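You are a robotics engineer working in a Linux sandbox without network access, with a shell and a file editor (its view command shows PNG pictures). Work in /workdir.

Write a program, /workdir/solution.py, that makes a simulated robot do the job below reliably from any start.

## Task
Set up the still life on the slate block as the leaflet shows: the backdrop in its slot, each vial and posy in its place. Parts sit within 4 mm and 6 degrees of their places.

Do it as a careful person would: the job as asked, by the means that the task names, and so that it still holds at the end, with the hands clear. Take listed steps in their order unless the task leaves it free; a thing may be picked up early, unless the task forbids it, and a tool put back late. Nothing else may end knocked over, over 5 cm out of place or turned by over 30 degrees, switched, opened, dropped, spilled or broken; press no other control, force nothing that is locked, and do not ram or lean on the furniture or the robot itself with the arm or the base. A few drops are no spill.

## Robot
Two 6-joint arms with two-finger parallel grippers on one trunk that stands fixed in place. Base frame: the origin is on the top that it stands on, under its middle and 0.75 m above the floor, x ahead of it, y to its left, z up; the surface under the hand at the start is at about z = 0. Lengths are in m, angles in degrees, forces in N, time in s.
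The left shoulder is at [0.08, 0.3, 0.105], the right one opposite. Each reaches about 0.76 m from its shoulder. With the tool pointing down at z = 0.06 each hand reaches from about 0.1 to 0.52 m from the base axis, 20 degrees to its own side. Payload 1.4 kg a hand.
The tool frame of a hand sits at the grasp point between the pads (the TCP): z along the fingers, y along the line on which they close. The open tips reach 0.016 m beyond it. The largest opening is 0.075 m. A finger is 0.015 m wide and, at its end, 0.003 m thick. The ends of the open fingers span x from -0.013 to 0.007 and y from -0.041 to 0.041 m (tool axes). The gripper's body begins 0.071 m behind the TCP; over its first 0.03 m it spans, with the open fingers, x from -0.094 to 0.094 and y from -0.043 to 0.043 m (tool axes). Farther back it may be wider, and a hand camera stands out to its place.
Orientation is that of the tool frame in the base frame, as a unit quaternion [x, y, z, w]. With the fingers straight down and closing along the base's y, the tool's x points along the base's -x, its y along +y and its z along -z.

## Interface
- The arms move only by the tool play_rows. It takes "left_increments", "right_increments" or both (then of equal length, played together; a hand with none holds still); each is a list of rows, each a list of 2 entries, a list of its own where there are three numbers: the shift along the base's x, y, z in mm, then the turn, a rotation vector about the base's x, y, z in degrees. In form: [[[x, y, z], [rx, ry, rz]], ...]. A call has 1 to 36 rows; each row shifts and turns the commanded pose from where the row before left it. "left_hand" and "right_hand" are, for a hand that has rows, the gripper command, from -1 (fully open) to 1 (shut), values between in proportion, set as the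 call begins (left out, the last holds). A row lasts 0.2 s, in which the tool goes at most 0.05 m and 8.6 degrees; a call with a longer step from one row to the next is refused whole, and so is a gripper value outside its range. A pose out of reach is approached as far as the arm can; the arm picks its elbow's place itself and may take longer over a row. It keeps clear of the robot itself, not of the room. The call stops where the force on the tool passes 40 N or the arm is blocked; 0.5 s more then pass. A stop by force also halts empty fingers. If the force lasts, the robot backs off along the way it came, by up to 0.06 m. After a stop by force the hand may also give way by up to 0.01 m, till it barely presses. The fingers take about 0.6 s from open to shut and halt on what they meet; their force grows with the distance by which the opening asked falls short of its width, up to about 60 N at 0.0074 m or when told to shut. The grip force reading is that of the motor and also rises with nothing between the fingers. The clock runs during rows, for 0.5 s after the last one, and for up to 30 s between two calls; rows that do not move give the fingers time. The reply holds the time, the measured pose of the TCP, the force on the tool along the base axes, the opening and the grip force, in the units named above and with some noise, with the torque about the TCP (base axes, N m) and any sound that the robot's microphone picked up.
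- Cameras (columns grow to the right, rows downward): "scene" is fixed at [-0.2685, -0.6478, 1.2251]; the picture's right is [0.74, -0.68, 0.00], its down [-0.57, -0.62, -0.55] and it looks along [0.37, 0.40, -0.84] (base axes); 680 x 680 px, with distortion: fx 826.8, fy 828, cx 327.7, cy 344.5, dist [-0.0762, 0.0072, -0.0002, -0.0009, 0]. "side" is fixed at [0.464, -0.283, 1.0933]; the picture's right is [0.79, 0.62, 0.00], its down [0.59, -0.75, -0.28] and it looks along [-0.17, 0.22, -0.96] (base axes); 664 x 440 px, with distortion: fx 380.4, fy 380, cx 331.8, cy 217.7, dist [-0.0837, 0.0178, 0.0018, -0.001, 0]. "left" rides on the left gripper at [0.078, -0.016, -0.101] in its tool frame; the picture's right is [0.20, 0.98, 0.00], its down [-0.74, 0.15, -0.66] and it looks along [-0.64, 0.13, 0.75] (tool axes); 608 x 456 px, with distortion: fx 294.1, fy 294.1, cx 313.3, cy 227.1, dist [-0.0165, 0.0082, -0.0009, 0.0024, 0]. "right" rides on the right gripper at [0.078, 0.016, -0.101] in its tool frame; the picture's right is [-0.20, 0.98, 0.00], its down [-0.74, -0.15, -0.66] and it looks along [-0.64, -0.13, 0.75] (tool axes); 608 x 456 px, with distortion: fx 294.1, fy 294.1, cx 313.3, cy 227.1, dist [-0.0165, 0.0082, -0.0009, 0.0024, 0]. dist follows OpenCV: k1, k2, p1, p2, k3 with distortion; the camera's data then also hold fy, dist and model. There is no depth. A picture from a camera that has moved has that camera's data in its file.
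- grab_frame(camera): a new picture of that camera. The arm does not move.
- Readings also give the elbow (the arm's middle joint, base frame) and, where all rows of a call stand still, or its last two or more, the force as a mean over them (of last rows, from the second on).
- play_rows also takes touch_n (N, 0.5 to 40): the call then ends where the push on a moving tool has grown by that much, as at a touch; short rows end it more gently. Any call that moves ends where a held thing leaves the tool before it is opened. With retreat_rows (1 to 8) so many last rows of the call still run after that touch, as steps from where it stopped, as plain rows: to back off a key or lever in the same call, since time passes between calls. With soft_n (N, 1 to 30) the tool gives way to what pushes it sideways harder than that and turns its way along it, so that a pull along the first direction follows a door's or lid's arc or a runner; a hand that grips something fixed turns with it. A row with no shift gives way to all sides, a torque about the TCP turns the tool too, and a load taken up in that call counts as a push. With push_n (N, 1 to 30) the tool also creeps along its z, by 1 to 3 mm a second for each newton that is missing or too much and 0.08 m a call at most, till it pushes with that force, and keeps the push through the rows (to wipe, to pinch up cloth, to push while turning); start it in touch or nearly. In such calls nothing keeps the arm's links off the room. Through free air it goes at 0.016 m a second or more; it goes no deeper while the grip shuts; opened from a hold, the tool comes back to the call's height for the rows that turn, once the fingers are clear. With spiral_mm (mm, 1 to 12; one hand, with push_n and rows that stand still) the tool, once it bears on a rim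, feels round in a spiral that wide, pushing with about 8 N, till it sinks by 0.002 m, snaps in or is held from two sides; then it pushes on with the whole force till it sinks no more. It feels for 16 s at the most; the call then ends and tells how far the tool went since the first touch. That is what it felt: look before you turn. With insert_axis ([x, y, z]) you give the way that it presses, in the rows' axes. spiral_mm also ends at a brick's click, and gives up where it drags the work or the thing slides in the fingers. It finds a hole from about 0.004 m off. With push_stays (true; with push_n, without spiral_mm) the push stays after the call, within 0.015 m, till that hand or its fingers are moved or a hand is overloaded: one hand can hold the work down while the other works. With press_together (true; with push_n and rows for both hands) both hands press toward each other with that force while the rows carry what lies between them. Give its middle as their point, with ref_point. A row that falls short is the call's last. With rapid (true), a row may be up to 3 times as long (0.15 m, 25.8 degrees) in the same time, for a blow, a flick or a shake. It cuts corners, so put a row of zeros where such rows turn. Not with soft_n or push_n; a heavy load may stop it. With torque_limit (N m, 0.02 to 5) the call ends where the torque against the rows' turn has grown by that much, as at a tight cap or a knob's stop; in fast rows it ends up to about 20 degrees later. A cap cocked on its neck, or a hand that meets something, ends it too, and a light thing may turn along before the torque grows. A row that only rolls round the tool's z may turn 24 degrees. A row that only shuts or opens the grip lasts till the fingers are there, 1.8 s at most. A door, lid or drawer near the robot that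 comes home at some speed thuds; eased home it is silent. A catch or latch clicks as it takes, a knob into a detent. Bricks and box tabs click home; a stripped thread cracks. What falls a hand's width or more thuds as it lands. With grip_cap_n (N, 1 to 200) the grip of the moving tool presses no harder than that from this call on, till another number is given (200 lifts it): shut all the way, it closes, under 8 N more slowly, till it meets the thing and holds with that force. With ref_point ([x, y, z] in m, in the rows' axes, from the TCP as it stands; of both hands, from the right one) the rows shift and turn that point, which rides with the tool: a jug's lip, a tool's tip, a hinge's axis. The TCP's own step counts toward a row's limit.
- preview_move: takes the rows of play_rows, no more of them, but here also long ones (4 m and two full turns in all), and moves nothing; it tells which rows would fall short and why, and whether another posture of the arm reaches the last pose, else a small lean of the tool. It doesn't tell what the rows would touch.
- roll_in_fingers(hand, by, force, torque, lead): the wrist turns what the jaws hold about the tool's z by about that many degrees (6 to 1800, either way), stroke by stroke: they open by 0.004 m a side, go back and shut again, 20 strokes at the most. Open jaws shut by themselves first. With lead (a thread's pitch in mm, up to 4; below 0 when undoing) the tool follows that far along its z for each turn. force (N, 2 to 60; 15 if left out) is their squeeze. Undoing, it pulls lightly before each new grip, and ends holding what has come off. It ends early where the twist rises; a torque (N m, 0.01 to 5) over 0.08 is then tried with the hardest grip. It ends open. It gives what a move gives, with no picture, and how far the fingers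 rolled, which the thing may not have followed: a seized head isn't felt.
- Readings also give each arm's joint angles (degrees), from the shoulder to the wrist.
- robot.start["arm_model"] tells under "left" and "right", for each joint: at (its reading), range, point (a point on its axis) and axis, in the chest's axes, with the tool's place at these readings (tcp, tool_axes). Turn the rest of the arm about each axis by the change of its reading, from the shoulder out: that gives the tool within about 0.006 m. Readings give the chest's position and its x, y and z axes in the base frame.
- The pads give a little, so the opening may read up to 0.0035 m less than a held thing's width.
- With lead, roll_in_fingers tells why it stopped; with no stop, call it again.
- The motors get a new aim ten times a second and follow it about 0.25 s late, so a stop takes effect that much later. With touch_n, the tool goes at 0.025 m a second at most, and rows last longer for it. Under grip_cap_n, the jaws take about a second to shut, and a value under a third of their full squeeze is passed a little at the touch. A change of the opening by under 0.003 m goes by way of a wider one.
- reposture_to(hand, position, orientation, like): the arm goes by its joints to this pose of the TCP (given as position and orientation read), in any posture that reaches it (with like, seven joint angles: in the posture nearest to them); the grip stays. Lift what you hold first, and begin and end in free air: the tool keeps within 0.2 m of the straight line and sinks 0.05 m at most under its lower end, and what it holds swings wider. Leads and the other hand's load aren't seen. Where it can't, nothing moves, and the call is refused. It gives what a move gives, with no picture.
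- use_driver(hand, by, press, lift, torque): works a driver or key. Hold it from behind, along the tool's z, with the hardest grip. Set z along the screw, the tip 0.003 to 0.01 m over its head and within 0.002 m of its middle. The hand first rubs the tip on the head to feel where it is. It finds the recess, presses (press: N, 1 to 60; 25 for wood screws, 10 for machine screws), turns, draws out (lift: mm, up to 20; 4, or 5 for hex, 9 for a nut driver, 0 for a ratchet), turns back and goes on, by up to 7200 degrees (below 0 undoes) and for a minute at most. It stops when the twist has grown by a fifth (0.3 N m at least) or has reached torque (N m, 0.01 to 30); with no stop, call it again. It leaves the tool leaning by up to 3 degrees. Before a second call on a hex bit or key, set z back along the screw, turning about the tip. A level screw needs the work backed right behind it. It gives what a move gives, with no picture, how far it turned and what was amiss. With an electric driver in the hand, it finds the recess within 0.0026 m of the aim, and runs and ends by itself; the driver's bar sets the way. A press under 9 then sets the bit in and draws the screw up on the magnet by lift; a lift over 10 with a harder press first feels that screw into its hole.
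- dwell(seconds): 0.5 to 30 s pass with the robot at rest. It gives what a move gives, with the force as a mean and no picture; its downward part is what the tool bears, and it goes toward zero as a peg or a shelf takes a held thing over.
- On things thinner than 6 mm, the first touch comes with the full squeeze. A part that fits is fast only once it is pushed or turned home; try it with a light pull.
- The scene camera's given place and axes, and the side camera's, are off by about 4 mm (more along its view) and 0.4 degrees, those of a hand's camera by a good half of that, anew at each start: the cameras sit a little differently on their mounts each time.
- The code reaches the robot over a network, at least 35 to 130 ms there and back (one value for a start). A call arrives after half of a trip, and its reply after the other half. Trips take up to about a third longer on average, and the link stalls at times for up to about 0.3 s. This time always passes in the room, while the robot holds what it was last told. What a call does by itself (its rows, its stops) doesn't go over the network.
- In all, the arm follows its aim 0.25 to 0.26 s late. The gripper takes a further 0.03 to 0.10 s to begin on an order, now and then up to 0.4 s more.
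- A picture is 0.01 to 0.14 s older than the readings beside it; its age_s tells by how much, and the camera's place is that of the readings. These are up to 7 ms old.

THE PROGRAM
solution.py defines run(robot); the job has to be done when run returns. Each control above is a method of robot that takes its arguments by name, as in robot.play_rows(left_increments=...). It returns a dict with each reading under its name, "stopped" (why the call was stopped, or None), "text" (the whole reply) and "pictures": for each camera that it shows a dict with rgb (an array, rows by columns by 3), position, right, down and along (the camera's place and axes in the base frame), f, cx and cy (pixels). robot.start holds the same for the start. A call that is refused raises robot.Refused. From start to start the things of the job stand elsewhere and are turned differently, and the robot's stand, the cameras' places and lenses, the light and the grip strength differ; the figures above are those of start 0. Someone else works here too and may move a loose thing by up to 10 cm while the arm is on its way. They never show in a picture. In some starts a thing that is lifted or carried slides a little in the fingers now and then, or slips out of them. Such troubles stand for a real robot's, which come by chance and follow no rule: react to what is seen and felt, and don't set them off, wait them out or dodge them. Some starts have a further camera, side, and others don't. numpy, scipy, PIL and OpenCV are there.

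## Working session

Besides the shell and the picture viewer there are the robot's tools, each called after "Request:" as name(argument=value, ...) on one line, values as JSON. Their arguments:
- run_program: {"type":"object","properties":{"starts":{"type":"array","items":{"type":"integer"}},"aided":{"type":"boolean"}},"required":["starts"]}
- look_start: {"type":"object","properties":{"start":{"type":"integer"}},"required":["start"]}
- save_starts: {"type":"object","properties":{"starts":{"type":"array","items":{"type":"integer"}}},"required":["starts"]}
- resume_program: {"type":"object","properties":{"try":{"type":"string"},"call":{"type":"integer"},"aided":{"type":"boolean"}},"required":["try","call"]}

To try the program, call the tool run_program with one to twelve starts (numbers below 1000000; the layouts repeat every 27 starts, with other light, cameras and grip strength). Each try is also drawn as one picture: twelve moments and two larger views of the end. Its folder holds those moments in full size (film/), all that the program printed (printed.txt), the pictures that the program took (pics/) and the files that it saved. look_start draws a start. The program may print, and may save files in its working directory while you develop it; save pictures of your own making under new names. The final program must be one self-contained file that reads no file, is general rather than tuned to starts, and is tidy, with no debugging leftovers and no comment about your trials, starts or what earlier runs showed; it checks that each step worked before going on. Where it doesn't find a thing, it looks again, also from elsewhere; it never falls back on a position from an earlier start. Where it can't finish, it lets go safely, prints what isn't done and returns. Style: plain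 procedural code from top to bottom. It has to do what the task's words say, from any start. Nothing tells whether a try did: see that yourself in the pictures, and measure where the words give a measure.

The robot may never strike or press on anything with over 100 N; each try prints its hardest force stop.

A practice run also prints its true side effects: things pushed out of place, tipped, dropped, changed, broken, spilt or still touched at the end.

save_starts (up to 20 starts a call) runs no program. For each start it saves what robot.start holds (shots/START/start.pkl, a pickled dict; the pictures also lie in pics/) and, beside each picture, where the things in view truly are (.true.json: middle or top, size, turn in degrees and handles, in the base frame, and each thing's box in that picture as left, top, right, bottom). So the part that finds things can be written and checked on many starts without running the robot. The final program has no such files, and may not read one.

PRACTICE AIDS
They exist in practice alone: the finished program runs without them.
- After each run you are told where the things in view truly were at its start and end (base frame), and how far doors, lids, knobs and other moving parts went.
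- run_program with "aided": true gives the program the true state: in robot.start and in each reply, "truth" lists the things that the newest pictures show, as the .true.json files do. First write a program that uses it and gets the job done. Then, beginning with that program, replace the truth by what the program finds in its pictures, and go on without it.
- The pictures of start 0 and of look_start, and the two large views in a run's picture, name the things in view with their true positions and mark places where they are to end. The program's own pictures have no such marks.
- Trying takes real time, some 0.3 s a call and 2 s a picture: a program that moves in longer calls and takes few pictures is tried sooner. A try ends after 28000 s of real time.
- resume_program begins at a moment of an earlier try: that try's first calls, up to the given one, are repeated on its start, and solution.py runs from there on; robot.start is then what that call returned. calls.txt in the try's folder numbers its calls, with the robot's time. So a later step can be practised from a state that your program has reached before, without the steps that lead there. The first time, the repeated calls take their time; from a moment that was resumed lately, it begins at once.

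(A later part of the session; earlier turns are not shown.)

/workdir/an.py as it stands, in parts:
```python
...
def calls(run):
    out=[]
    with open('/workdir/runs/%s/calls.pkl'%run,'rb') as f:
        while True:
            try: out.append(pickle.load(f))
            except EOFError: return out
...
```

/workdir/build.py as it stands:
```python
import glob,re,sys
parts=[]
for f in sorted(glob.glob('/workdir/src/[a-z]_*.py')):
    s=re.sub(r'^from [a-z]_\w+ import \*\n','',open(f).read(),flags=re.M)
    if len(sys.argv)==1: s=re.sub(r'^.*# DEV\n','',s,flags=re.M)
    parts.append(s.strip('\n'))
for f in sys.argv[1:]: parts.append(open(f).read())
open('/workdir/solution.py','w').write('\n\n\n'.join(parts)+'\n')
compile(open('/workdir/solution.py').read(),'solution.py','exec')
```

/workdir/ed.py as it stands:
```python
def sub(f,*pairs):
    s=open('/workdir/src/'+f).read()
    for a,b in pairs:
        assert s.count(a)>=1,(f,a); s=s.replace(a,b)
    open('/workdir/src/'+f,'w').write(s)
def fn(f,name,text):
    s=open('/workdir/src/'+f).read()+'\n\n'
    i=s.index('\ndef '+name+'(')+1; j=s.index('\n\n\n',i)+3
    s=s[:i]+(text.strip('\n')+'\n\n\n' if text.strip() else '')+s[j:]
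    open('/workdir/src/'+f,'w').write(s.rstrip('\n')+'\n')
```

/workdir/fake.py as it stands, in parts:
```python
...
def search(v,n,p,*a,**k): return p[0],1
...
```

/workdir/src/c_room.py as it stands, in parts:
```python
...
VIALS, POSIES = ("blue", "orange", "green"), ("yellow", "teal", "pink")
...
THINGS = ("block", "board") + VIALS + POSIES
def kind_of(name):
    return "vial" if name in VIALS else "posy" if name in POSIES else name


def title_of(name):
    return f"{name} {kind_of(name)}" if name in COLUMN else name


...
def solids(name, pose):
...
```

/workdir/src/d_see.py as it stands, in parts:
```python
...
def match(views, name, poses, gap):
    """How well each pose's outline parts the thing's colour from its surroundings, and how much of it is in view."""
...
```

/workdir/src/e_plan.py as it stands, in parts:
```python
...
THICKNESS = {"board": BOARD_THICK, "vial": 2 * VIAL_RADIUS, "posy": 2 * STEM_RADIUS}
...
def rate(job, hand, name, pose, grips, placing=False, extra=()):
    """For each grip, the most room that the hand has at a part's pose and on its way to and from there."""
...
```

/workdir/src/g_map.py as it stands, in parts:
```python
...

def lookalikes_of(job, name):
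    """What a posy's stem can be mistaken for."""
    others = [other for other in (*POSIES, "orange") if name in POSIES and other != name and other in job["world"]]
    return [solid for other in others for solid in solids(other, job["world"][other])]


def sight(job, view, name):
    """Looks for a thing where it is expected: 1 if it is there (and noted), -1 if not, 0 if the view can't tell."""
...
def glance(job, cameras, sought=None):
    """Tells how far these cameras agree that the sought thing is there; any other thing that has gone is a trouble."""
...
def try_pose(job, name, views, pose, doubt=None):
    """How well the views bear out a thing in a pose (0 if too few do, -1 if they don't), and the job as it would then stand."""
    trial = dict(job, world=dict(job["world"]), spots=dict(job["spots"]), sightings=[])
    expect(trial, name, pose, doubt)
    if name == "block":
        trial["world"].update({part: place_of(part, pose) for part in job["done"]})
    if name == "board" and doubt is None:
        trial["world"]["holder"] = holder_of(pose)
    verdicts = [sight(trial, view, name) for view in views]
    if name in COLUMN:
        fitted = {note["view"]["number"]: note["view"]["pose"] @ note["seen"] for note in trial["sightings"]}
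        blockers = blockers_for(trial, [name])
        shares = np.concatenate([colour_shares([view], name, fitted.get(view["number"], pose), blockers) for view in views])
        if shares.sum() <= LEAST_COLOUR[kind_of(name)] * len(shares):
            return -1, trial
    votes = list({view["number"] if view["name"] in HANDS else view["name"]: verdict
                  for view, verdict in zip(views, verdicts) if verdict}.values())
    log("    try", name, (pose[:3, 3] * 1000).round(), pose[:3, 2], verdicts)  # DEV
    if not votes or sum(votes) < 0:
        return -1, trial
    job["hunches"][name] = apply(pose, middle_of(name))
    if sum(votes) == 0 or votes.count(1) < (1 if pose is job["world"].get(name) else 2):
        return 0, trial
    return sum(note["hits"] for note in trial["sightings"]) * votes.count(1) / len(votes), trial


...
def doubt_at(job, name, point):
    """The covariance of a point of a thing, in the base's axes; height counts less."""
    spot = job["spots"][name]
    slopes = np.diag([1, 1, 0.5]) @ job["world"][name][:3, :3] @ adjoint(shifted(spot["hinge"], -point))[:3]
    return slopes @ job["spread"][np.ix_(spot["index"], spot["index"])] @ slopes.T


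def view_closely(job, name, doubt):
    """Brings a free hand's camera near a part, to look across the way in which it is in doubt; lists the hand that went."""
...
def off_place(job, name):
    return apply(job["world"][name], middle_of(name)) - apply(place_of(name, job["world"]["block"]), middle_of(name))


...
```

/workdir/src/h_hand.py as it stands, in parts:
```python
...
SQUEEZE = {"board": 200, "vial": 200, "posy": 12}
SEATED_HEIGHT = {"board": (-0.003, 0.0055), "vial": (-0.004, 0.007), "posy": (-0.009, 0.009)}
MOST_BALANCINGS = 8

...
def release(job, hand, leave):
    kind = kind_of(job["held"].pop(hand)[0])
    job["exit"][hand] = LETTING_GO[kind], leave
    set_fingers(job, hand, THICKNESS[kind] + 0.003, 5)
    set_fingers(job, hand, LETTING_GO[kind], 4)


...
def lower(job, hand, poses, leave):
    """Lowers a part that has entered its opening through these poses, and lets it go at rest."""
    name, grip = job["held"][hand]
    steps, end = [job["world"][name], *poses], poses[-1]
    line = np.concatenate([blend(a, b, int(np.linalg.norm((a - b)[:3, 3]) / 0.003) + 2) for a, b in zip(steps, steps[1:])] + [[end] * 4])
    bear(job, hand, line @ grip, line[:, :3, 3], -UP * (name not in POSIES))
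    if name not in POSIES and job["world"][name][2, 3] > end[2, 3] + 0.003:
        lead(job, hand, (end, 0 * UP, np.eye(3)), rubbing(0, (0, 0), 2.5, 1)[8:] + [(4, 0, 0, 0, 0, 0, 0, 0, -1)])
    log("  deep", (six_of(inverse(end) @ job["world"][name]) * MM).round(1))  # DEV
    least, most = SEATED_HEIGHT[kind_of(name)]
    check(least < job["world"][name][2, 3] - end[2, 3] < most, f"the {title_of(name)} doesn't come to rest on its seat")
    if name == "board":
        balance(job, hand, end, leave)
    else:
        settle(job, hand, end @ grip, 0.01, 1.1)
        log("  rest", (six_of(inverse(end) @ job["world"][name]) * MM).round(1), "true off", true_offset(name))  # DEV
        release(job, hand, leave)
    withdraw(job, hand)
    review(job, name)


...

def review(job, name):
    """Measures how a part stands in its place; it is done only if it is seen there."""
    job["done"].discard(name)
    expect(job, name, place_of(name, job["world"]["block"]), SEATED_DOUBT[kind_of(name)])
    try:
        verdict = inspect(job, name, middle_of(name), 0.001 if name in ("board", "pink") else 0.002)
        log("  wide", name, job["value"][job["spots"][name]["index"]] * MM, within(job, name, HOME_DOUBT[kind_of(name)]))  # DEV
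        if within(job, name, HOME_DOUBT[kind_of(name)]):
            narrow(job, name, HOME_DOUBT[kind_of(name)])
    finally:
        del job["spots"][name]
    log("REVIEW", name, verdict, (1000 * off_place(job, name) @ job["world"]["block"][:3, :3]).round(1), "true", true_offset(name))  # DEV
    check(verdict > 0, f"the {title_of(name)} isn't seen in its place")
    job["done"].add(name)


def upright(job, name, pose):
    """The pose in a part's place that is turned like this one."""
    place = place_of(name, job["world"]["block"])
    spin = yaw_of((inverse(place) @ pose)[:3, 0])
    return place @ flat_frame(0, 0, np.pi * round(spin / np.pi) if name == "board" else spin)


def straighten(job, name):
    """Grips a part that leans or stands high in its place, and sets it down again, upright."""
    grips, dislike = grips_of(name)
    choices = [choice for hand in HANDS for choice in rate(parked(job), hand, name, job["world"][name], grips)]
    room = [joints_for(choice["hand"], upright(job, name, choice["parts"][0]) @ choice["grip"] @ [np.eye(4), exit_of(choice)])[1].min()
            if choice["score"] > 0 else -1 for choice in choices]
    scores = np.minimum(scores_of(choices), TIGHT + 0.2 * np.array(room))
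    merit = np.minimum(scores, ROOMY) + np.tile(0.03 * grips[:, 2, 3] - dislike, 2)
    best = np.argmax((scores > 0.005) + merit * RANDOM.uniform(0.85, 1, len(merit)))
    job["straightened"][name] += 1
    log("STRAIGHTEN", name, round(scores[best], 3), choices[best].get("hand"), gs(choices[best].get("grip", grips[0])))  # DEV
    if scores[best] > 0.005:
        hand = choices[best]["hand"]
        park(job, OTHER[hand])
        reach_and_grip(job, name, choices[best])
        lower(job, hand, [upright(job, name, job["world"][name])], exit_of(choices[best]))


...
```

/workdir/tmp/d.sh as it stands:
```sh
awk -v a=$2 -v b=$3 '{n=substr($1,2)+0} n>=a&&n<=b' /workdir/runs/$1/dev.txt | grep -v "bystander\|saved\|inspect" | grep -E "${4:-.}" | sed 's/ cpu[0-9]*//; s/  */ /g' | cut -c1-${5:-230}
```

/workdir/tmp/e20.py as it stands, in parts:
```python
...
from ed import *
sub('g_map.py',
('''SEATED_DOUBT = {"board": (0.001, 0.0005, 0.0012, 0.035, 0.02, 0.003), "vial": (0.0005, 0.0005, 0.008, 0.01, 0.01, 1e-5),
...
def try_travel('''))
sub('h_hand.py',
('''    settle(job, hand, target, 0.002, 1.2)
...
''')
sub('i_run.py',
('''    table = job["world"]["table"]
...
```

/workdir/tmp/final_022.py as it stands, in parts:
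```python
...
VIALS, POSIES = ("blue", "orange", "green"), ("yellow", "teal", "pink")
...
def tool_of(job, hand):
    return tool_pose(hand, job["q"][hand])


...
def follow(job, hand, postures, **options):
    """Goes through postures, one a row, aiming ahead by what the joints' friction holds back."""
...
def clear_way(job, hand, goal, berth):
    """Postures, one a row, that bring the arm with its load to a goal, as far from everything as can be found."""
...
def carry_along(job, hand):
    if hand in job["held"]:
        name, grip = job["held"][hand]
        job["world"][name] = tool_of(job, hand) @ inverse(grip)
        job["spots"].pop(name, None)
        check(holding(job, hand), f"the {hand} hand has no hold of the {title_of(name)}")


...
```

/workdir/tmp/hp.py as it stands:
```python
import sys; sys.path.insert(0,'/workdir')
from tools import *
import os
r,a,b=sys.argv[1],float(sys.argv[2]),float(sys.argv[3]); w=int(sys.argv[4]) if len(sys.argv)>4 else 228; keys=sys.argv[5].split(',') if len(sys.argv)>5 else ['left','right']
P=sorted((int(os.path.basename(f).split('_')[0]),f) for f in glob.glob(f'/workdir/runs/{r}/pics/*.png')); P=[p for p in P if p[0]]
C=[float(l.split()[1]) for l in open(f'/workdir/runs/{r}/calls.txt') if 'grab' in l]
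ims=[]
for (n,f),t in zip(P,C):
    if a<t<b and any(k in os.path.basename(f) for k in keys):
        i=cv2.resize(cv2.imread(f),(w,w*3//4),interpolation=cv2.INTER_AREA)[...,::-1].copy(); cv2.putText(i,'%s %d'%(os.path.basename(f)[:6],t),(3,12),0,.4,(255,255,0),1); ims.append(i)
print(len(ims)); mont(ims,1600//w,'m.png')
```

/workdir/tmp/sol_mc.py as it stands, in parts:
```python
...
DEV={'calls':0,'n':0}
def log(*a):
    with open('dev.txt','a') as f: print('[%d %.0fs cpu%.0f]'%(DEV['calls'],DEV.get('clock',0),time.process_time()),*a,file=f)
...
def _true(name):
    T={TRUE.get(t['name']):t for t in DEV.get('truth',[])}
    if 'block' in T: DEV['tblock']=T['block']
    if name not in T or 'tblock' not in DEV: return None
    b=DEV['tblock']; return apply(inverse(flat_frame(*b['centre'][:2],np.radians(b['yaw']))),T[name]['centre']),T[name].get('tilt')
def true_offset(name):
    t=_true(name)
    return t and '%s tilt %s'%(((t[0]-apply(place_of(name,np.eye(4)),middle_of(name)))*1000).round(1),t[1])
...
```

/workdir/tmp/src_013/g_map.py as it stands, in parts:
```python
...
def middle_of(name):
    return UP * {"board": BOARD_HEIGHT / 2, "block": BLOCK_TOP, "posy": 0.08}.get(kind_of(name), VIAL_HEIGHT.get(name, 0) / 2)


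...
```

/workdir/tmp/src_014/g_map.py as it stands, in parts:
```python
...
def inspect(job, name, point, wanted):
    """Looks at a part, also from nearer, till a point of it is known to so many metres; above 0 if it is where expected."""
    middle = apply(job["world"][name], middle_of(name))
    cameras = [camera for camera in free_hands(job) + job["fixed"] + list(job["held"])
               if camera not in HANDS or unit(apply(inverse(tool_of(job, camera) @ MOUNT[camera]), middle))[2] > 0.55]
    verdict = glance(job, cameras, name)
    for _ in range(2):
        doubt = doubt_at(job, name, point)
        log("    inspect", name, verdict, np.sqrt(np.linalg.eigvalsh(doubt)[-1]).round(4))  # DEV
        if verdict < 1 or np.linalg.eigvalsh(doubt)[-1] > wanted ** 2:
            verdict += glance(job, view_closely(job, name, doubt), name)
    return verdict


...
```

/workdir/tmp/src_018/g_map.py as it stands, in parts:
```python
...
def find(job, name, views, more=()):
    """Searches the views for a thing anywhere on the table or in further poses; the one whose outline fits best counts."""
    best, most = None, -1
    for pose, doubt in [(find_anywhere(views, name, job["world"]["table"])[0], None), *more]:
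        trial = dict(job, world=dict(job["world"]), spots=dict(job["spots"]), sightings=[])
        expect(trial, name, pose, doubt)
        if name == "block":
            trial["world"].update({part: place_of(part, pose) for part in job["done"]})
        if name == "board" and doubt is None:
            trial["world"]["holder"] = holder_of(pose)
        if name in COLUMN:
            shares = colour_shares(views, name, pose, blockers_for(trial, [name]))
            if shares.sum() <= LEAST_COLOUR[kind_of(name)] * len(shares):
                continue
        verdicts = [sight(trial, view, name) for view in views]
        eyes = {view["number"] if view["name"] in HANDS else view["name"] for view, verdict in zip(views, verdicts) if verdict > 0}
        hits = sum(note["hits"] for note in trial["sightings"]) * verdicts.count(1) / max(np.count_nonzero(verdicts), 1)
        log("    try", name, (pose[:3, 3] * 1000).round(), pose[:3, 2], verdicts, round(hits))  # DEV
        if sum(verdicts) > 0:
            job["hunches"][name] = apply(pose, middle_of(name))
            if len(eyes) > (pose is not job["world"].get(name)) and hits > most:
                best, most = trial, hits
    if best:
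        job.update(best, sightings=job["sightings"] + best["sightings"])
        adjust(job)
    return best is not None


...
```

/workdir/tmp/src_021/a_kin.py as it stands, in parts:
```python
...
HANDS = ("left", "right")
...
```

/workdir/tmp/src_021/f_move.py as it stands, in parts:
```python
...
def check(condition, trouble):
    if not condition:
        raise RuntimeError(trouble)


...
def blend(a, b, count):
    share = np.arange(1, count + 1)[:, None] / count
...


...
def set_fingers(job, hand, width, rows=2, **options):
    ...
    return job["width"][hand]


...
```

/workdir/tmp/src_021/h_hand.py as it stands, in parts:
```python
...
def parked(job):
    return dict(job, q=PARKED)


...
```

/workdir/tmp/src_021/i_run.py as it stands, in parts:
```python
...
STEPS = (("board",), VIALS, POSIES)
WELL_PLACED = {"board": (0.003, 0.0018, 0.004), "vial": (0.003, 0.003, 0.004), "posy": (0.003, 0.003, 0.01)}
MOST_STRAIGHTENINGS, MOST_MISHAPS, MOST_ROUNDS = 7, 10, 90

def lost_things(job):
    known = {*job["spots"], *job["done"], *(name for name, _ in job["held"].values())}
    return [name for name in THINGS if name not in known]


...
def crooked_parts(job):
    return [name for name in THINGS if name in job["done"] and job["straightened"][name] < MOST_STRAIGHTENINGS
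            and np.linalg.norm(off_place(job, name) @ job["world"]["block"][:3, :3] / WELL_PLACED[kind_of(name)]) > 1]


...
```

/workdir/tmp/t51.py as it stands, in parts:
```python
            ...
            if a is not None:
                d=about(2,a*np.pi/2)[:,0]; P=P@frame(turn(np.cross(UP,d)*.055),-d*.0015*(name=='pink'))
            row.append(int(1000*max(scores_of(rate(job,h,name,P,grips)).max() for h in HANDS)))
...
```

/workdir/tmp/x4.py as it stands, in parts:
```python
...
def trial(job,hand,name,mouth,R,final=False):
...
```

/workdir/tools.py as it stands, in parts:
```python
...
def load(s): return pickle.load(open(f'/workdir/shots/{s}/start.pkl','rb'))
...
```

View /workdir/tmp/m.png

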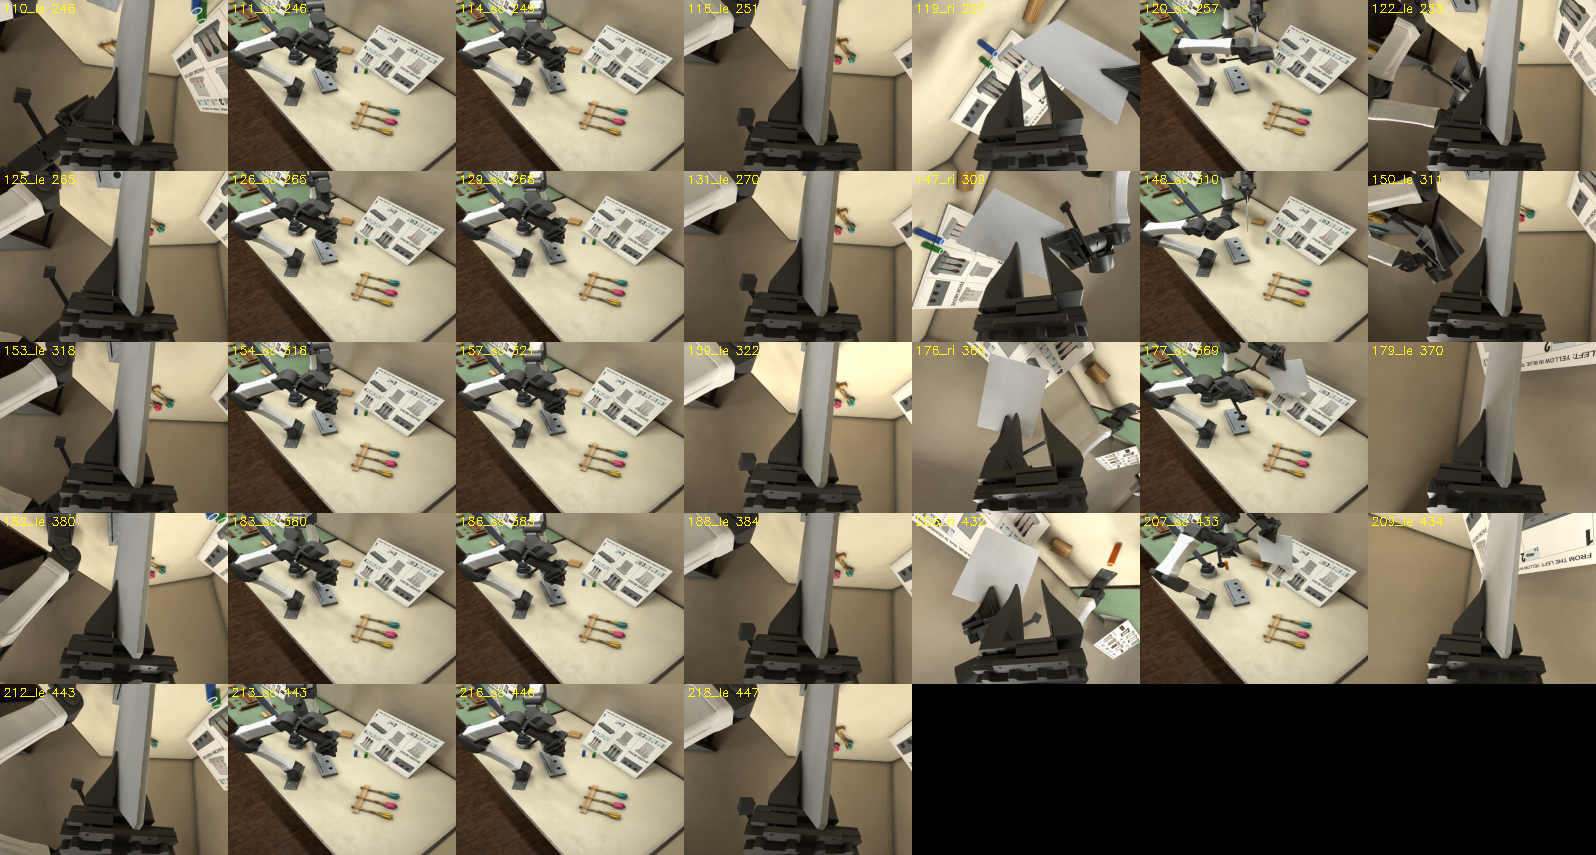

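```bash
cd /workdir && python - <<'E'
import glob,re,collections
D=collections.defaultdict(list)
for f in sorted(glob.glob('runs/0*/dev.txt')):
    if f[5:8] not in('016','018','019','020','021'): continue
    name=None
    for l in open(f):
        l=re.sub(r'^\[.*?\] ','',l); m=re.match(r'(PLAN|STRAIGHTEN) (\w+)',l)
        if m: name=m[2]
        if l.startswith('  deep'):
            z=float(l[l.index('[')+1:l.index(']')].split()[2]); D['board' if name=='board' else 'vial' if name in('blue','green','orange') else 'posy'].append((z,f[5:8]+'_'+f[14:16]))
for k,v in D.items(): v.sort(); print(k,len(v),v[:8],v[len(v)//2],v[-6:])
E
```

```text
board 54 [(-3.7, '019_43'), (-2.3, '016_52'), (-0.5, '020_47'), (-0.3, '016_31'), (-0.1, '019_43'), (-0.1, '020_56'), (-0.0, '016_33'), (-0.0, '016_35')] (0.7, '016_33') [(2.3, '016_52'), (3.0, '016_35'), (4.9, '016_33'), (8.0, '019_29'), (14.6, '019_29'), (14.9, '019_29')]
vial 75 [(-2.0, '020_56'), (-1.7, '019_36'), (-1.1, '016_52'), (-1.0, '020_45'), (-1.0, '020_46'), (-0.8, '016_35'), (-0.7, '016_28'), (-0.6, '016_30')] (0.4, '020_43') [(2.1, '016_34'), (2.2, '019_43'), (2.3, '016_51'), (2.8, '016_28'), (2.8, '016_30'), (2.9, '019_37')]
posy 84 [(-1.2, '020_47'), (-1.2, '020_47'), (-0.7, '019_32'), (-0.6, '016_31'), (-0.5, '016_28'), (-0.3, '020_47'), (-0.2, '019_36'), (-0.1, '016_31')] (2.2, '019_36') [(6.9, '020_56'), (7.4, '019_37'), (7.4, '019_40'), (8.8, '016_33'), (9.0, '019_36'), (9.7, '016_33')]
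```

```bash
cd /workdir && for r in 019_start43 019_start29 020_start29 020_start56 020_start43; do echo == $r; awk '/PLAN (blue|green|orange)/{exit} {print}' runs/$r/dev.txt | grep -E "PLAN|OFFER|deep|REVIEW|STRAIGHT|TROUBLE|measured board" | sed 's/ cpu[0-9]*//; s/  */ /g' | cut -c1-170; done
```

```text
== 019_start43
[63 170s] PLAN board 0.018 right (-30,140,90) None
[82 210s] measured board 3 in tool [ 3.29 0.4 -0.14 0.01 0.2 -0. ] sd [1.55 0.41 1.05 0.17 0.26 0.13] chi 2.5 true err [ 0.3 -0.2 -1.2] tilt 32.9/33
[107 248s] measured board 3 in tool [10.59 -0.66 5.81 -0.09 0.16 -0.08] sd [1.09 0.44 1.49 0.14 0.58 0.15] chi 51.3 true err [ 3.1 1. -10.3] tilt 1.1/1
[107 248s] PLAN board 0.014 left held None
[111 252s] measured board 3 in tool [ 6.75 -0.34 8.64 0.16 1.4 -0.11] sd [1.52 0.57 2.85 0.18 0.94 0.17] chi 32.5 true err [ 3.2 0.1 -21.7] tilt 2.2/1
[111 252s] PLAN board 0.014 left held None
[115 255s] measured board 3 in tool [ 8.46 -1.32 0.9 -0.04 -1.07 -0.14] sd [0.91 0.46 1.64 0.14 0.32 0.15] chi 28.3 true err [ 5.5 0.8 -28.2] tilt 0.6/1
[115 255s] PLAN board 0.014 left held None
[119 259s] measured board 3 in tool [ 0.33 -0.2 4.04 -0.15 -1.92 0.01] sd [0.92 0.51 1.86 0.15 0.42 0.18] chi 6.3 true err [ -1.6 0.8 -30.5] tilt 1.4/1
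[126 283s] OFFER board 1 (4, 9) 1.0 [-7.4 -2.1 3.8] [ 1.5 0.8 -8.1] [-2.7 -2.1 -9.3] [ 2.9 -0.1 -14.5] true off [ 0.7 -0.2 36. ] tilt 1
[127 285s] deep [-8. 0.9 -3.7 0.4 1.3 -0.1]
[139 308s] TROUBLE the left hand has no hold of the board ['work_on', 'bring', 'set_in', 'lower', 'balance', 'settle', 'carry_along'] 
[147 320s] STRAIGHTEN board 0.02 left (-30,210,70)
[161 338s] deep [-0.9 -0.5 -0.1 0.5 0.3 -0.2]
[192 382s] REVIEW board 1 [-1.2 -1.2 0.3] true [ 0.3 -2.4 0. ] tilt 1
== 019_start29
[61 176s] PLAN board 0.021 left (0,170,40) None
[86 225s] measured board 2 in tool [ 5.15 -1.44 0.14 0.14 -3.31 0.29] sd [2.9 0.42 3.42 0.15 0.77 0.14] chi 14.3 true err [ 3.7 -0.3 -2.8] tilt 3.0/0
[92 246s] OFFER board 1 (4, 9) 1.0 [-4.4 -1.4 3.9] [-0.8 -0.5 -6.1] [-5.4 3.3 -7.1] [ 5.1 1.1 -7.6] true off [ 1.9 0.3 17. ] tilt 3
[94 254s] deep [-4.8 -0.3 14.6 -0.3 -0.6 -0.2]
[94 254s] TROUBLE the board jams on its way in ['work_on', 'bring', 'set_in', 'lower'] 
[102 266s] measured board 4 in tool [-7.91 -0.6 4.22 -0.04 3.53 -0.25] sd [0.67 0.39 0.63 0.1 0.11 0.1 ] chi 41.4 true err [ 0.2 -0.4 -1.1] tilt 10.6/11
[102 266s] PLAN board 0.014 left held None
[111 280s] measured board 1 in tool [13.48 -2.05 8.2 0.65 -6.91 0.07] sd [6.41 0.76 4.41 0.39 1.64 0.17] chi 40.5 true err [ -3. 1.2 -14.8] tilt 6.5/0
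[111 280s] PLAN board 0.012 left held None
[115 287s] measured board 3 in tool [-11.23 -1.32 -8.7 -0.24 6.18 -0.58] sd [1.68 0.54 0.93 0.14 0.27 0.13] chi 96.5 true err [ 2.6 -1. -2.5] tilt 28.0/28
[136 320s] measured board 3 in tool [-0.89 0.38 -1.14 -0.14 0.01 0.09] sd [0.54 0.43 0.82 0.14 0.11 0.11] chi 1.0 true err [-0.1 -0.4 0.8] tilt 41.0/41
[162 367s] measured board 3 in tool [10.55 -1.4 0.81 0.08 -2.9 0.13] sd [3.23 0.4 2.72 0.16 0.76 0.14] chi 20.3 true err [ 0.7 0.3 -7.7] tilt 2.1/1
[162 367s] PLAN board 0.014 left held None
[166 370s] measured board 3 in tool [ 5.29 -0.98 1.88 0.39 -1.53 0.31] sd [3.26 0.44 2.75 0.17 0.66 0.15] chi 5.2 true err [ 1.4 -0.7 -13.3] tilt 1.0/3
[174 398s] OFFER board 0 (4, 9) 1.0 [-4.6 -1.6 4.1] [-1.3 -1. -2.8] [ 0.7 4.9 -8.7] [ -1.8 -2.7 -10.3] [-0.9 0. -7.7] true off [ 0.1 1.2 24. ] tilt 3
[178 400s] measured board 2 in tool [-1.51 -1.33 -5.08 0.13 0.65 0.13] sd [3.42 0.39 3.2 0.15 0.66 0.12] chi 4.7 true err [ 4.6 -0.4 -3.3] tilt 0.9/2
[183 417s] OFFER board 1 (4, 9) 1.0 [-6.1 -1.1 5.5] [-0.9 -2.8 -6.4] [ -1.3 -0.5 -11.2] [ 3.2 -0.9 -13. ] true off [ 1. 0.8 17. ] tilt 3
[185 424s] deep [ 0.1 0.1 8. 0.1 -0.7 -0.2]
[203 456s] REVIEW board 3 [-0.8 1.2 2.5] true [-7. 0.2 10. ] tilt 7
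== 020_start29
[59 178s] PLAN board 0.021 left (0,170,40) None
[84 222s] measured board 1 in tool [ 6.25 -1.15 2.58 0.12 -2.22 0.59] sd [6.37 0.78 4.79 0.41 1.68 0.18] firm true err [ 3.6 -0. -5.3] tilt 1.5/1
[93 252s] OFFER board 1 (4, 9) 1.0 [-4.7 -1.7 5. ] [-3.5 -1.7 -2.1] [-3.4 0.1 -2.3] [-3.6 0.6 -2.4] [-2.2 2.1 -7.4] [-5. 0.2 -8.8] [ 1.3 1.5 -15.2] true off [-0.3 0.3 7. 
[94 254s] deep [-1.9 1.3 1.8 0.4 0.2 -0. ]
[107 274s] REVIEW board 4 [ 0.7 0.2 -0.1] true [1.9 0.3 0. ] tilt 0
== 020_start56
[61 190s] PLAN board 0.021 left (0,210,50) None
[83 228s] measured board 2 in tool [ 1.03 1.18 -0.07 0.19 -0.36 -0.12] sd [0.95 0.59 1.09 0.16 0.14 0.17] firm true err [-0.4 -0.7 -0.6] tilt 1.0/1
[90 251s] OFFER board 1 (4, 9) 1.0 [-5.2 -2.3 6.2] [-4.7 -1.5 -1.6] [-0.6 -1.1 -8.6] [ -1. -2.7 -13.7] [ 0.5 -0.8 -13.7] true off [1.5 1.7 9. ] tilt 1
[91 254s] deep [-0.9 1.6 -0.1 0.3 0.4 -0. ]
[174 381s] REVIEW board 3 [ 0.5 -1.9 0.1] true [ 1.9 -1.9 0. ] tilt 1
[174 381s] STRAIGHTEN board 0.022 left (0,210,60)
[184 398s] deep [-1.3 -1.6 0.2 -0.5 0.3 0. ]
[205 426s] REVIEW board 3 [ 0.5 -0. 0.2] true [ 1.5 -0.6 0. ] tilt 0
== 020_start43
[58 162s] PLAN board 0.019 right (-30,190,90) None
[77 202s] measured board 2 in tool [-0.2 0.62 0.04 -0.22 0.09 0.01] sd [1.24 0.59 1.09 0.27 0.3 0.25] firm true err [0.4 0. 1.1] tilt 37.2/37
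[102 242s] measured board 2 in tool [ 2.95 1.26 -0.41 0.43 -0.08 -0.21] sd [3.18 0.67 4.61 0.27 0.74 0.25] firm true err [ 4.1 -0.1 -1.1] tilt 1.0/1
[113 278s] OFFER board 1 (4, 9) 1.0 [-5.6 -2.4 4.9] [-4.4 -2.2 -0.5] [-5.3 -0.3 -0.8] [-5.3 0.1 -0.8] [-1.3 0.5 -6.3] [-1.6 -1.3 -9.8] [ 1.1 -0.7 -14.6] true off [-0.3 1.
[114 281s] deep [-2.6 0.1 0.5 0.2 0.4 0. ]
[158 350s] REVIEW board 4 [ 0.3 -0.5 -0.1] true [ 0.7 -0.2 0. ] tilt 0
```

```bash
cd /workdir && cat > tmp/t52.py <<'E'
exec(open('/workdir/an.py').read())
for run,ends in (('016_start51',[712]),('019_start36',[519,543]),('020_start45',[407]),('020_start48',[517])):
    C=calls(run)
    for e in ends:
        print(run,e); last=None
        for n,k,kw,out in C:
            if out.get('truth'): DEV['truth']=out['truth']; _true('block')
            if e-16<n<=e:
                h=[h for h in HANDS if h+'_increments' in kw]
                if h: print('  ',n,h[0],len(kw[h[0]+'_increments']),kw.get(h[0]+'_hand') and round((1-kw[h[0]+'_hand'])*37.5,1),'w',out[h[0]+'_width'],np.array(out[h[0]+'_position'])*1e3,true_offset('pink'))
E
python tmp/t52.py
```

```text
016_start51 712
   697 left 13 None w 0.0063 [ 336.  -185.   182.2] [ 2.7 -7.  59. ] tilt 4
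   698 left 11 None w 0.0063 [ 336.6 -185.   164.6] [ 2.7 -7.  41. ] tilt 5
   699 left 12 None w 0.0063 [ 330.1 -184.1  156.8] [ 2.2 -1.6 33. ] tilt 2
   704 left 21 None w 0.0063 [ 328.8 -184.7  126. ] [1.3 0.2 3. ] tilt 0
   705 left 13 None w 0.0063 [ 328.4 -183.9  123.4] [1.8 1.5 0. ] tilt 1
   706 left 5 14.0 w 0.0144 [ 328.1 -184.1  123.6] [-1.8 -0.3  0. ] tilt 2
   707 left 2 24.0 w 0.0244 [ 328.4 -184.   123.6] [-2.2 -3.9  0. ] tilt 4
   708 left 7 None w 0.0244 [ 348.3 -154.   144.4] [-2.2 -3.9  0. ] tilt 4
019_start36 519
   504 left 24 None w 0.0055 [ 235.1 -263.2  165.9] [ 3.8  4.2 41. ] tilt 5
   505 left 12 None w 0.0055 [ 238.7 -258.6  158. ] [ 1.4  0.9 34. ] tilt 1
   510 left 20 None w 0.0055 [ 238.6 -257.7  124.7] [0.1 0.3 1. ] tilt 0
   511 left 13 None w 0.0055 [ 238.1 -256.8  123.4] [-0.3 -0.6  0. ] tilt 0
   512 left 5 14.0 w 0.0191 [ 238.1 -256.8  123.5] [0.7 4.4 0. ] tilt 3
   513 left 4 24.0 w 0.0239 [ 238.4 -256.7  123.5] [0.7 4.4 0. ] tilt 3
   514 left 7 None w 0.0239 [ 220.3 -222.7  126.6] [0.7 4.4 0. ] tilt 3
   518 left 21 None w 0.0239 [ 242.9 -200.7   81.1] [0.7 4.4 0. ] tilt 3
019_start36 543
   529 left 8 None w 0.032 [ 243.2 -267.6  125.2] [0.7 4.4 0. ] tilt 3
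   530 left 13 None w 0.032 [ 242.4 -268.9  125.8] [0.7 4.4 0. ] tilt 3
   531 left 13 None w 0.032 [ 242.6 -269.2  122.3] [0.7 4.4 0. ] tilt 3
   532 left 1 16.0 w 0.017 [ 242.6 -269.1  122.3] [1.1 5.3 0. ] tilt 3
   533 left 4 0.0 w 0.0106 [ 242.7 -269.2  123.1] [0.7 4.4 0. ] tilt 3
   534 left 6 None w 0.0099 [ 242.7 -265.1  122.9] [0.1 0.3 0. ] tilt 1
   535 left 13 None w 0.0092 [ 242.5 -264.6  122.9] [0.1 0.3 0. ] tilt 2
   536 left 5 14.0 w 0.0145 [ 242.5 -264.6  122.9] [0.1 0.3 0. ] tilt 2
   537 left 4 24.0 w 0.0246 [ 242.3 -264.6  123. ] [-4.   0.9  0. ] tilt 3
   538 left 8 None w 0.0246 [ 217.5 -233.4  122.9] [-4.   0.9  0. ] tilt 3
   542 left 22 None w 0.0246 [ 234.5 -196.    65.7] [-4.   0.9  0. ] tilt 3
020_start45 407
   392 right 11 None w 0.0057 [ 427.6 -203.7  177.5] [ 6.2  0.7 50. ] tilt 4
   393 right 24 None w 0.0057 [ 426.6 -204.1  172.8] [ 6.  -0.3 45. ] tilt 4
   394 right 12 None w 0.0057 [ 426.6 -195.9  168.7] [ 1.4  2.4 41. ] tilt 1
   399 right 21 None w 0.0057 [ 425.7 -195.8  131.3] [0.2 1.6 4. ] tilt 1
   400 right 13 None w 0.0057 [ 425.5 -195.8  130.1] [0.2 1.6 2. ] tilt 1
   401 right 5 14.0 w 0.0138 [ 425.5 -195.8  130.1] [2.1 0.3 0. ] tilt 2
   402 right 4 24.0 w 0.024 [ 425.5 -195.7  130.1] [3.2 1.1 0. ] tilt 3
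   403 right 9 None w 0.024 [ 419.6 -238.7  154.8] [3.2 1.1 0. ] tilt 3
020_start48 517
   502 right 11 None w 0.0057 [ 426.8 -209.   122.7] [-7.   0.7 49. ] tilt 5
   503 right 24 None w 0.0057 [ 426.3 -209.3  118.7] [-7.1 -0.3 45. ] tilt 4
   504 right 12 None w 0.0057 [ 430.9 -207.2  115.8] [ 0.1  0.6 42. ] tilt 1
   508 right 16 None w 0.0057 [ 430.3 -208.1   89.9] [ 0.1  0.6 16. ] tilt 0
   509 right 13 None w 0.0057 [ 430.1 -207.6   88.4] [ 0.1  0.6 15. ] tilt 0
   510 right 5 14.0 w 0.0137 [ 430.1 -207.3   88.4] [1.1 0.4 0. ] tilt 0
   511 right 4 24.0 w 0.0237 [ 430.2 -207.6   88.5] [-2.9  1.1  0. ] tilt 2
   512 right 8 None w 0.0237 [ 429.  -239.8  111.7] [-2.9  1.1  0. ] tilt 2
   516 right 22 None w 0.0237 [ 380.7 -273.3   95.9] [-2.9  1.1  0. ] tilt 2
```

```bash
cd /workdir && python - <<'E'
from ed import *
fn('g_map.py','lookalikes_of','''
def lookalikes_of(job, name):
    """What a posy's stem can be mistaken for: the other stems, and the orange vial unless it stands in that."""
    others = [other for other in (*POSIES, "orange") if name in POSIES and other in job["world"]
              and np.linalg.norm((job["world"][other] - job["world"][name])[:3, 3]) > 0.02]
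    return [solid for other in others for solid in solids(other, job["world"][other])]
''')
sub('g_map.py',('''    return sum(note["hits"] for note in trial["sightings"]) * votes.count(1) / len(votes), trial''',
'''    hits = sum(note["hits"] for note in trial["sightings"])
    return max(hits, doubt is not None) * votes.count(1) / len(votes), trial'''))
sub('i_run.py',('''WELL_PLACED = {"board": (0.003, 0.0018, 0.004), "vial": (0.003, 0.003, 0.004), "posy": (0.003, 0.003, 0.01)}
''',''),('''    return [name for name in THINGS if name in job["done"] and job["straightened"][name] < MOST_STRAIGHTENINGS
            and np.linalg.norm(off_place(job, name) @ job["world"]["block"][:3, :3] / WELL_PLACED[kind_of(name)]) > 1]''',
'''    return [name for name in THINGS
            if name in job["done"] and job["straightened"][name] < MOST_STRAIGHTENINGS and crookedness(job, name) > 1]'''))
sub('h_hand.py',('''"posy": (-0.009, 0.009)}
''','''"posy": (-0.009, 0.011)}
WELL_PLACED = {"board": (0.003, 0.0018, 0.004), "vial": (0.003, 0.003, 0.004), "posy": (0.003, 0.003, 0.01)}
'''),
('''    check(least < job["world"][name][2, 3] - end[2, 3] < most, f"the {title_of(name)} doesn't come to rest on its seat")''',
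'''    check(least * (1 + job["grip shown"]) < job["world"][name][2, 3] - end[2, 3] < most,
          f"the {title_of(name)} doesn't come to rest on its seat")'''),
('''    set_fingers(job, hand, THICKNESS[kind] + 0.003, 5)''','''    set_fingers(job, hand, THICKNESS[kind] + 0.003, 15 if kind == "posy" else 5)'''),
('''        log("  wide", name''','''        for _ in range(2):
            if 0.7 < crookedness(job, name) < 1.7:
                log("  doubtful", name, (1000 * off_place(job, name) @ job["world"]["block"][:3, :3]).round(1))  # DEV
                verdict += glance(job, view_closely(job, name, doubt_at(job, name, middle_of(name))), name)
        log("  wide", name'''),
('''def review(job, name):''','''def crookedness(job, name):
    """How far a part is off its place, where 1 is as far as it may be left."""
    return np.linalg.norm(off_place(job, name) @ job["world"]["block"][:3, :3] / WELL_PLACED[kind_of(name)])


def review(job, name):'''),
('''    choices = [choice for hand in HANDS for choice in rate(parked(job), hand, name, job["world"][name], grips)]
''','''    halfway = blend(job["world"][name], upright(job, name, job["world"][name]), 2)[0]
    choices = [choice for hand in HANDS for choice in rate(parked(job), hand, name, halfway, grips)]
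'''),
('''    best = np.argmax((scores > 0.005) + merit''','''    needed = 0.005 if scores.max() > 0.005 or crookedness(job, name) < 1.2 else 0.001
    best = np.argmax((scores > needed) + merit'''),('''    if scores[best] > 0.005:''','''    if scores[best] > needed:'''))
E
sed -i 's/\*\.055),-d/*.028),-d/; s/-d\*\.0015/-d*.0007/' tmp/t51.py; python tmp/t51.py | tr '\n' ';'
```

```text
0 [[4, 6, 3, 3, 5], [15, 17, 13]];1 [[21, 20, 20, 20, 21], [10, 14, 5]];2 [[20, 20, 20, 20, 21], [10, 14, 5]];3 [[18, 18, 18, 18, 19], [15, 16, 13]];4 [[5, 5, 5, 5, 5], [12, 16, 7]];5 [[19, 19, 19, 19, 19], [12, 14, 11]];6 [[2, 3, 2, 2, 3], [12, 16, 12]];7 [[21, 20, 20, 20, 21], [12, 16, 7]];8 [[21, 20, 20, 20, 20], [12, 16, 7]];9 [[20, 20, 19, 18, 20], [12, 16, 7]];10 [[21, 20, 20, 20, 20], [15, 17, 13]];11 [[20, 20, 20, 20, 20], [12, 13, 10]];12 [[20, 20, 20, 20, 20], [15, 16, 13]];13 [[21, 20, 20, 20, 20], [10, 14, 6]];14 [[20, 20, 20, 20, 20], [12, 16, 7]];15 [[12, 12, 10, 12, 12], [8, 12, 4]];16 [[21, 20, 20, 20, 21], [10, 14, 6]];17 [[19, 19, 19, 19, 19], [15, 17, 13]];18 [[20, 20, 20, 20, 20], [7, 10, 5]];19 [[20, 20, 20, 20, 21], [10, 14, 6]];20 [[19, 18, 19, 19, 19], [12, 16, 7]];21 [[17, 15, 18, 17, 17], [12, 16, 7]];23 [[19, 19, 19, 19, 19], [9, 13, 6]];24 [[17, 18, 17, 16, 18], [9, 14, 9]];25 [[4, 4, 5, 4, 4], [12, 16, 7]];26 [[20, 19, 19, 19, 19], [12, 16, 7]];
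```

```bash
cd /workdir && cat > tmp/x9.py <<'E'
# dev only: lets one vial and one posy fall in transit, to exercise the recovery
import re as _re
_m=_re.search(r'start(\d+)',os.getcwd()); _n=int(_m[1]) if _m else int.from_bytes(os.urandom(2),'big')
_r=np.random.default_rng(_n); DROP={VIALS[_r.integers(3)],POSIES[_r.integers(3)]} if _n>=108 else set()
_travel=travel
def travel(job,hand,goal):
    name=job['held'].get(hand,[None])[0]
    if name in DROP:
        DROP.discard(name); P=clear_way(job,hand,goal,.035); k=max(1,int(len(P)*_r.uniform(0,1)))
        follow(job,hand,P[:k]); log('DROP',name,os.getcwd()[-12:],(tool_of(job,hand)[:3,3]*1000).round())
        set_fingers(job,hand,.034,4); set_fingers(job,hand,0.0,6)
        if len(P[k:]): follow(job,hand,P[k:])
        carry_along(job,hand)
    _travel(job,hand,goal)
E
python build.py dev.py && (OMP_NUM_THREADS=1 timeout 500 python fake.py x 0 & OMP_NUM_THREADS=1 timeout 500 python fake.py x 16; wait); python build.py dev.py tmp/x9.py; python - <<'E'
exec(open('/workdir/an.py').read())
j=pickle.load(open(sorted(glob.glob('/workdir/runs/020_start45/job_*cal.pkl'))[0],'rb'))[0]; print(j['views'][0]['dir'])
E
```

```text
The still life is set up. 0 0 clock 963 pics 278 cpu 29 plans 13 set() MB 115
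The still life is set up. 0 16 clock 848 pics 276 cpu 35 plans 14 {"(RuntimeError('no grip brings the teal posy to its place'), ['work_on', 'bring'], '')"} MB 174
/workdir/runs/020_start45
```

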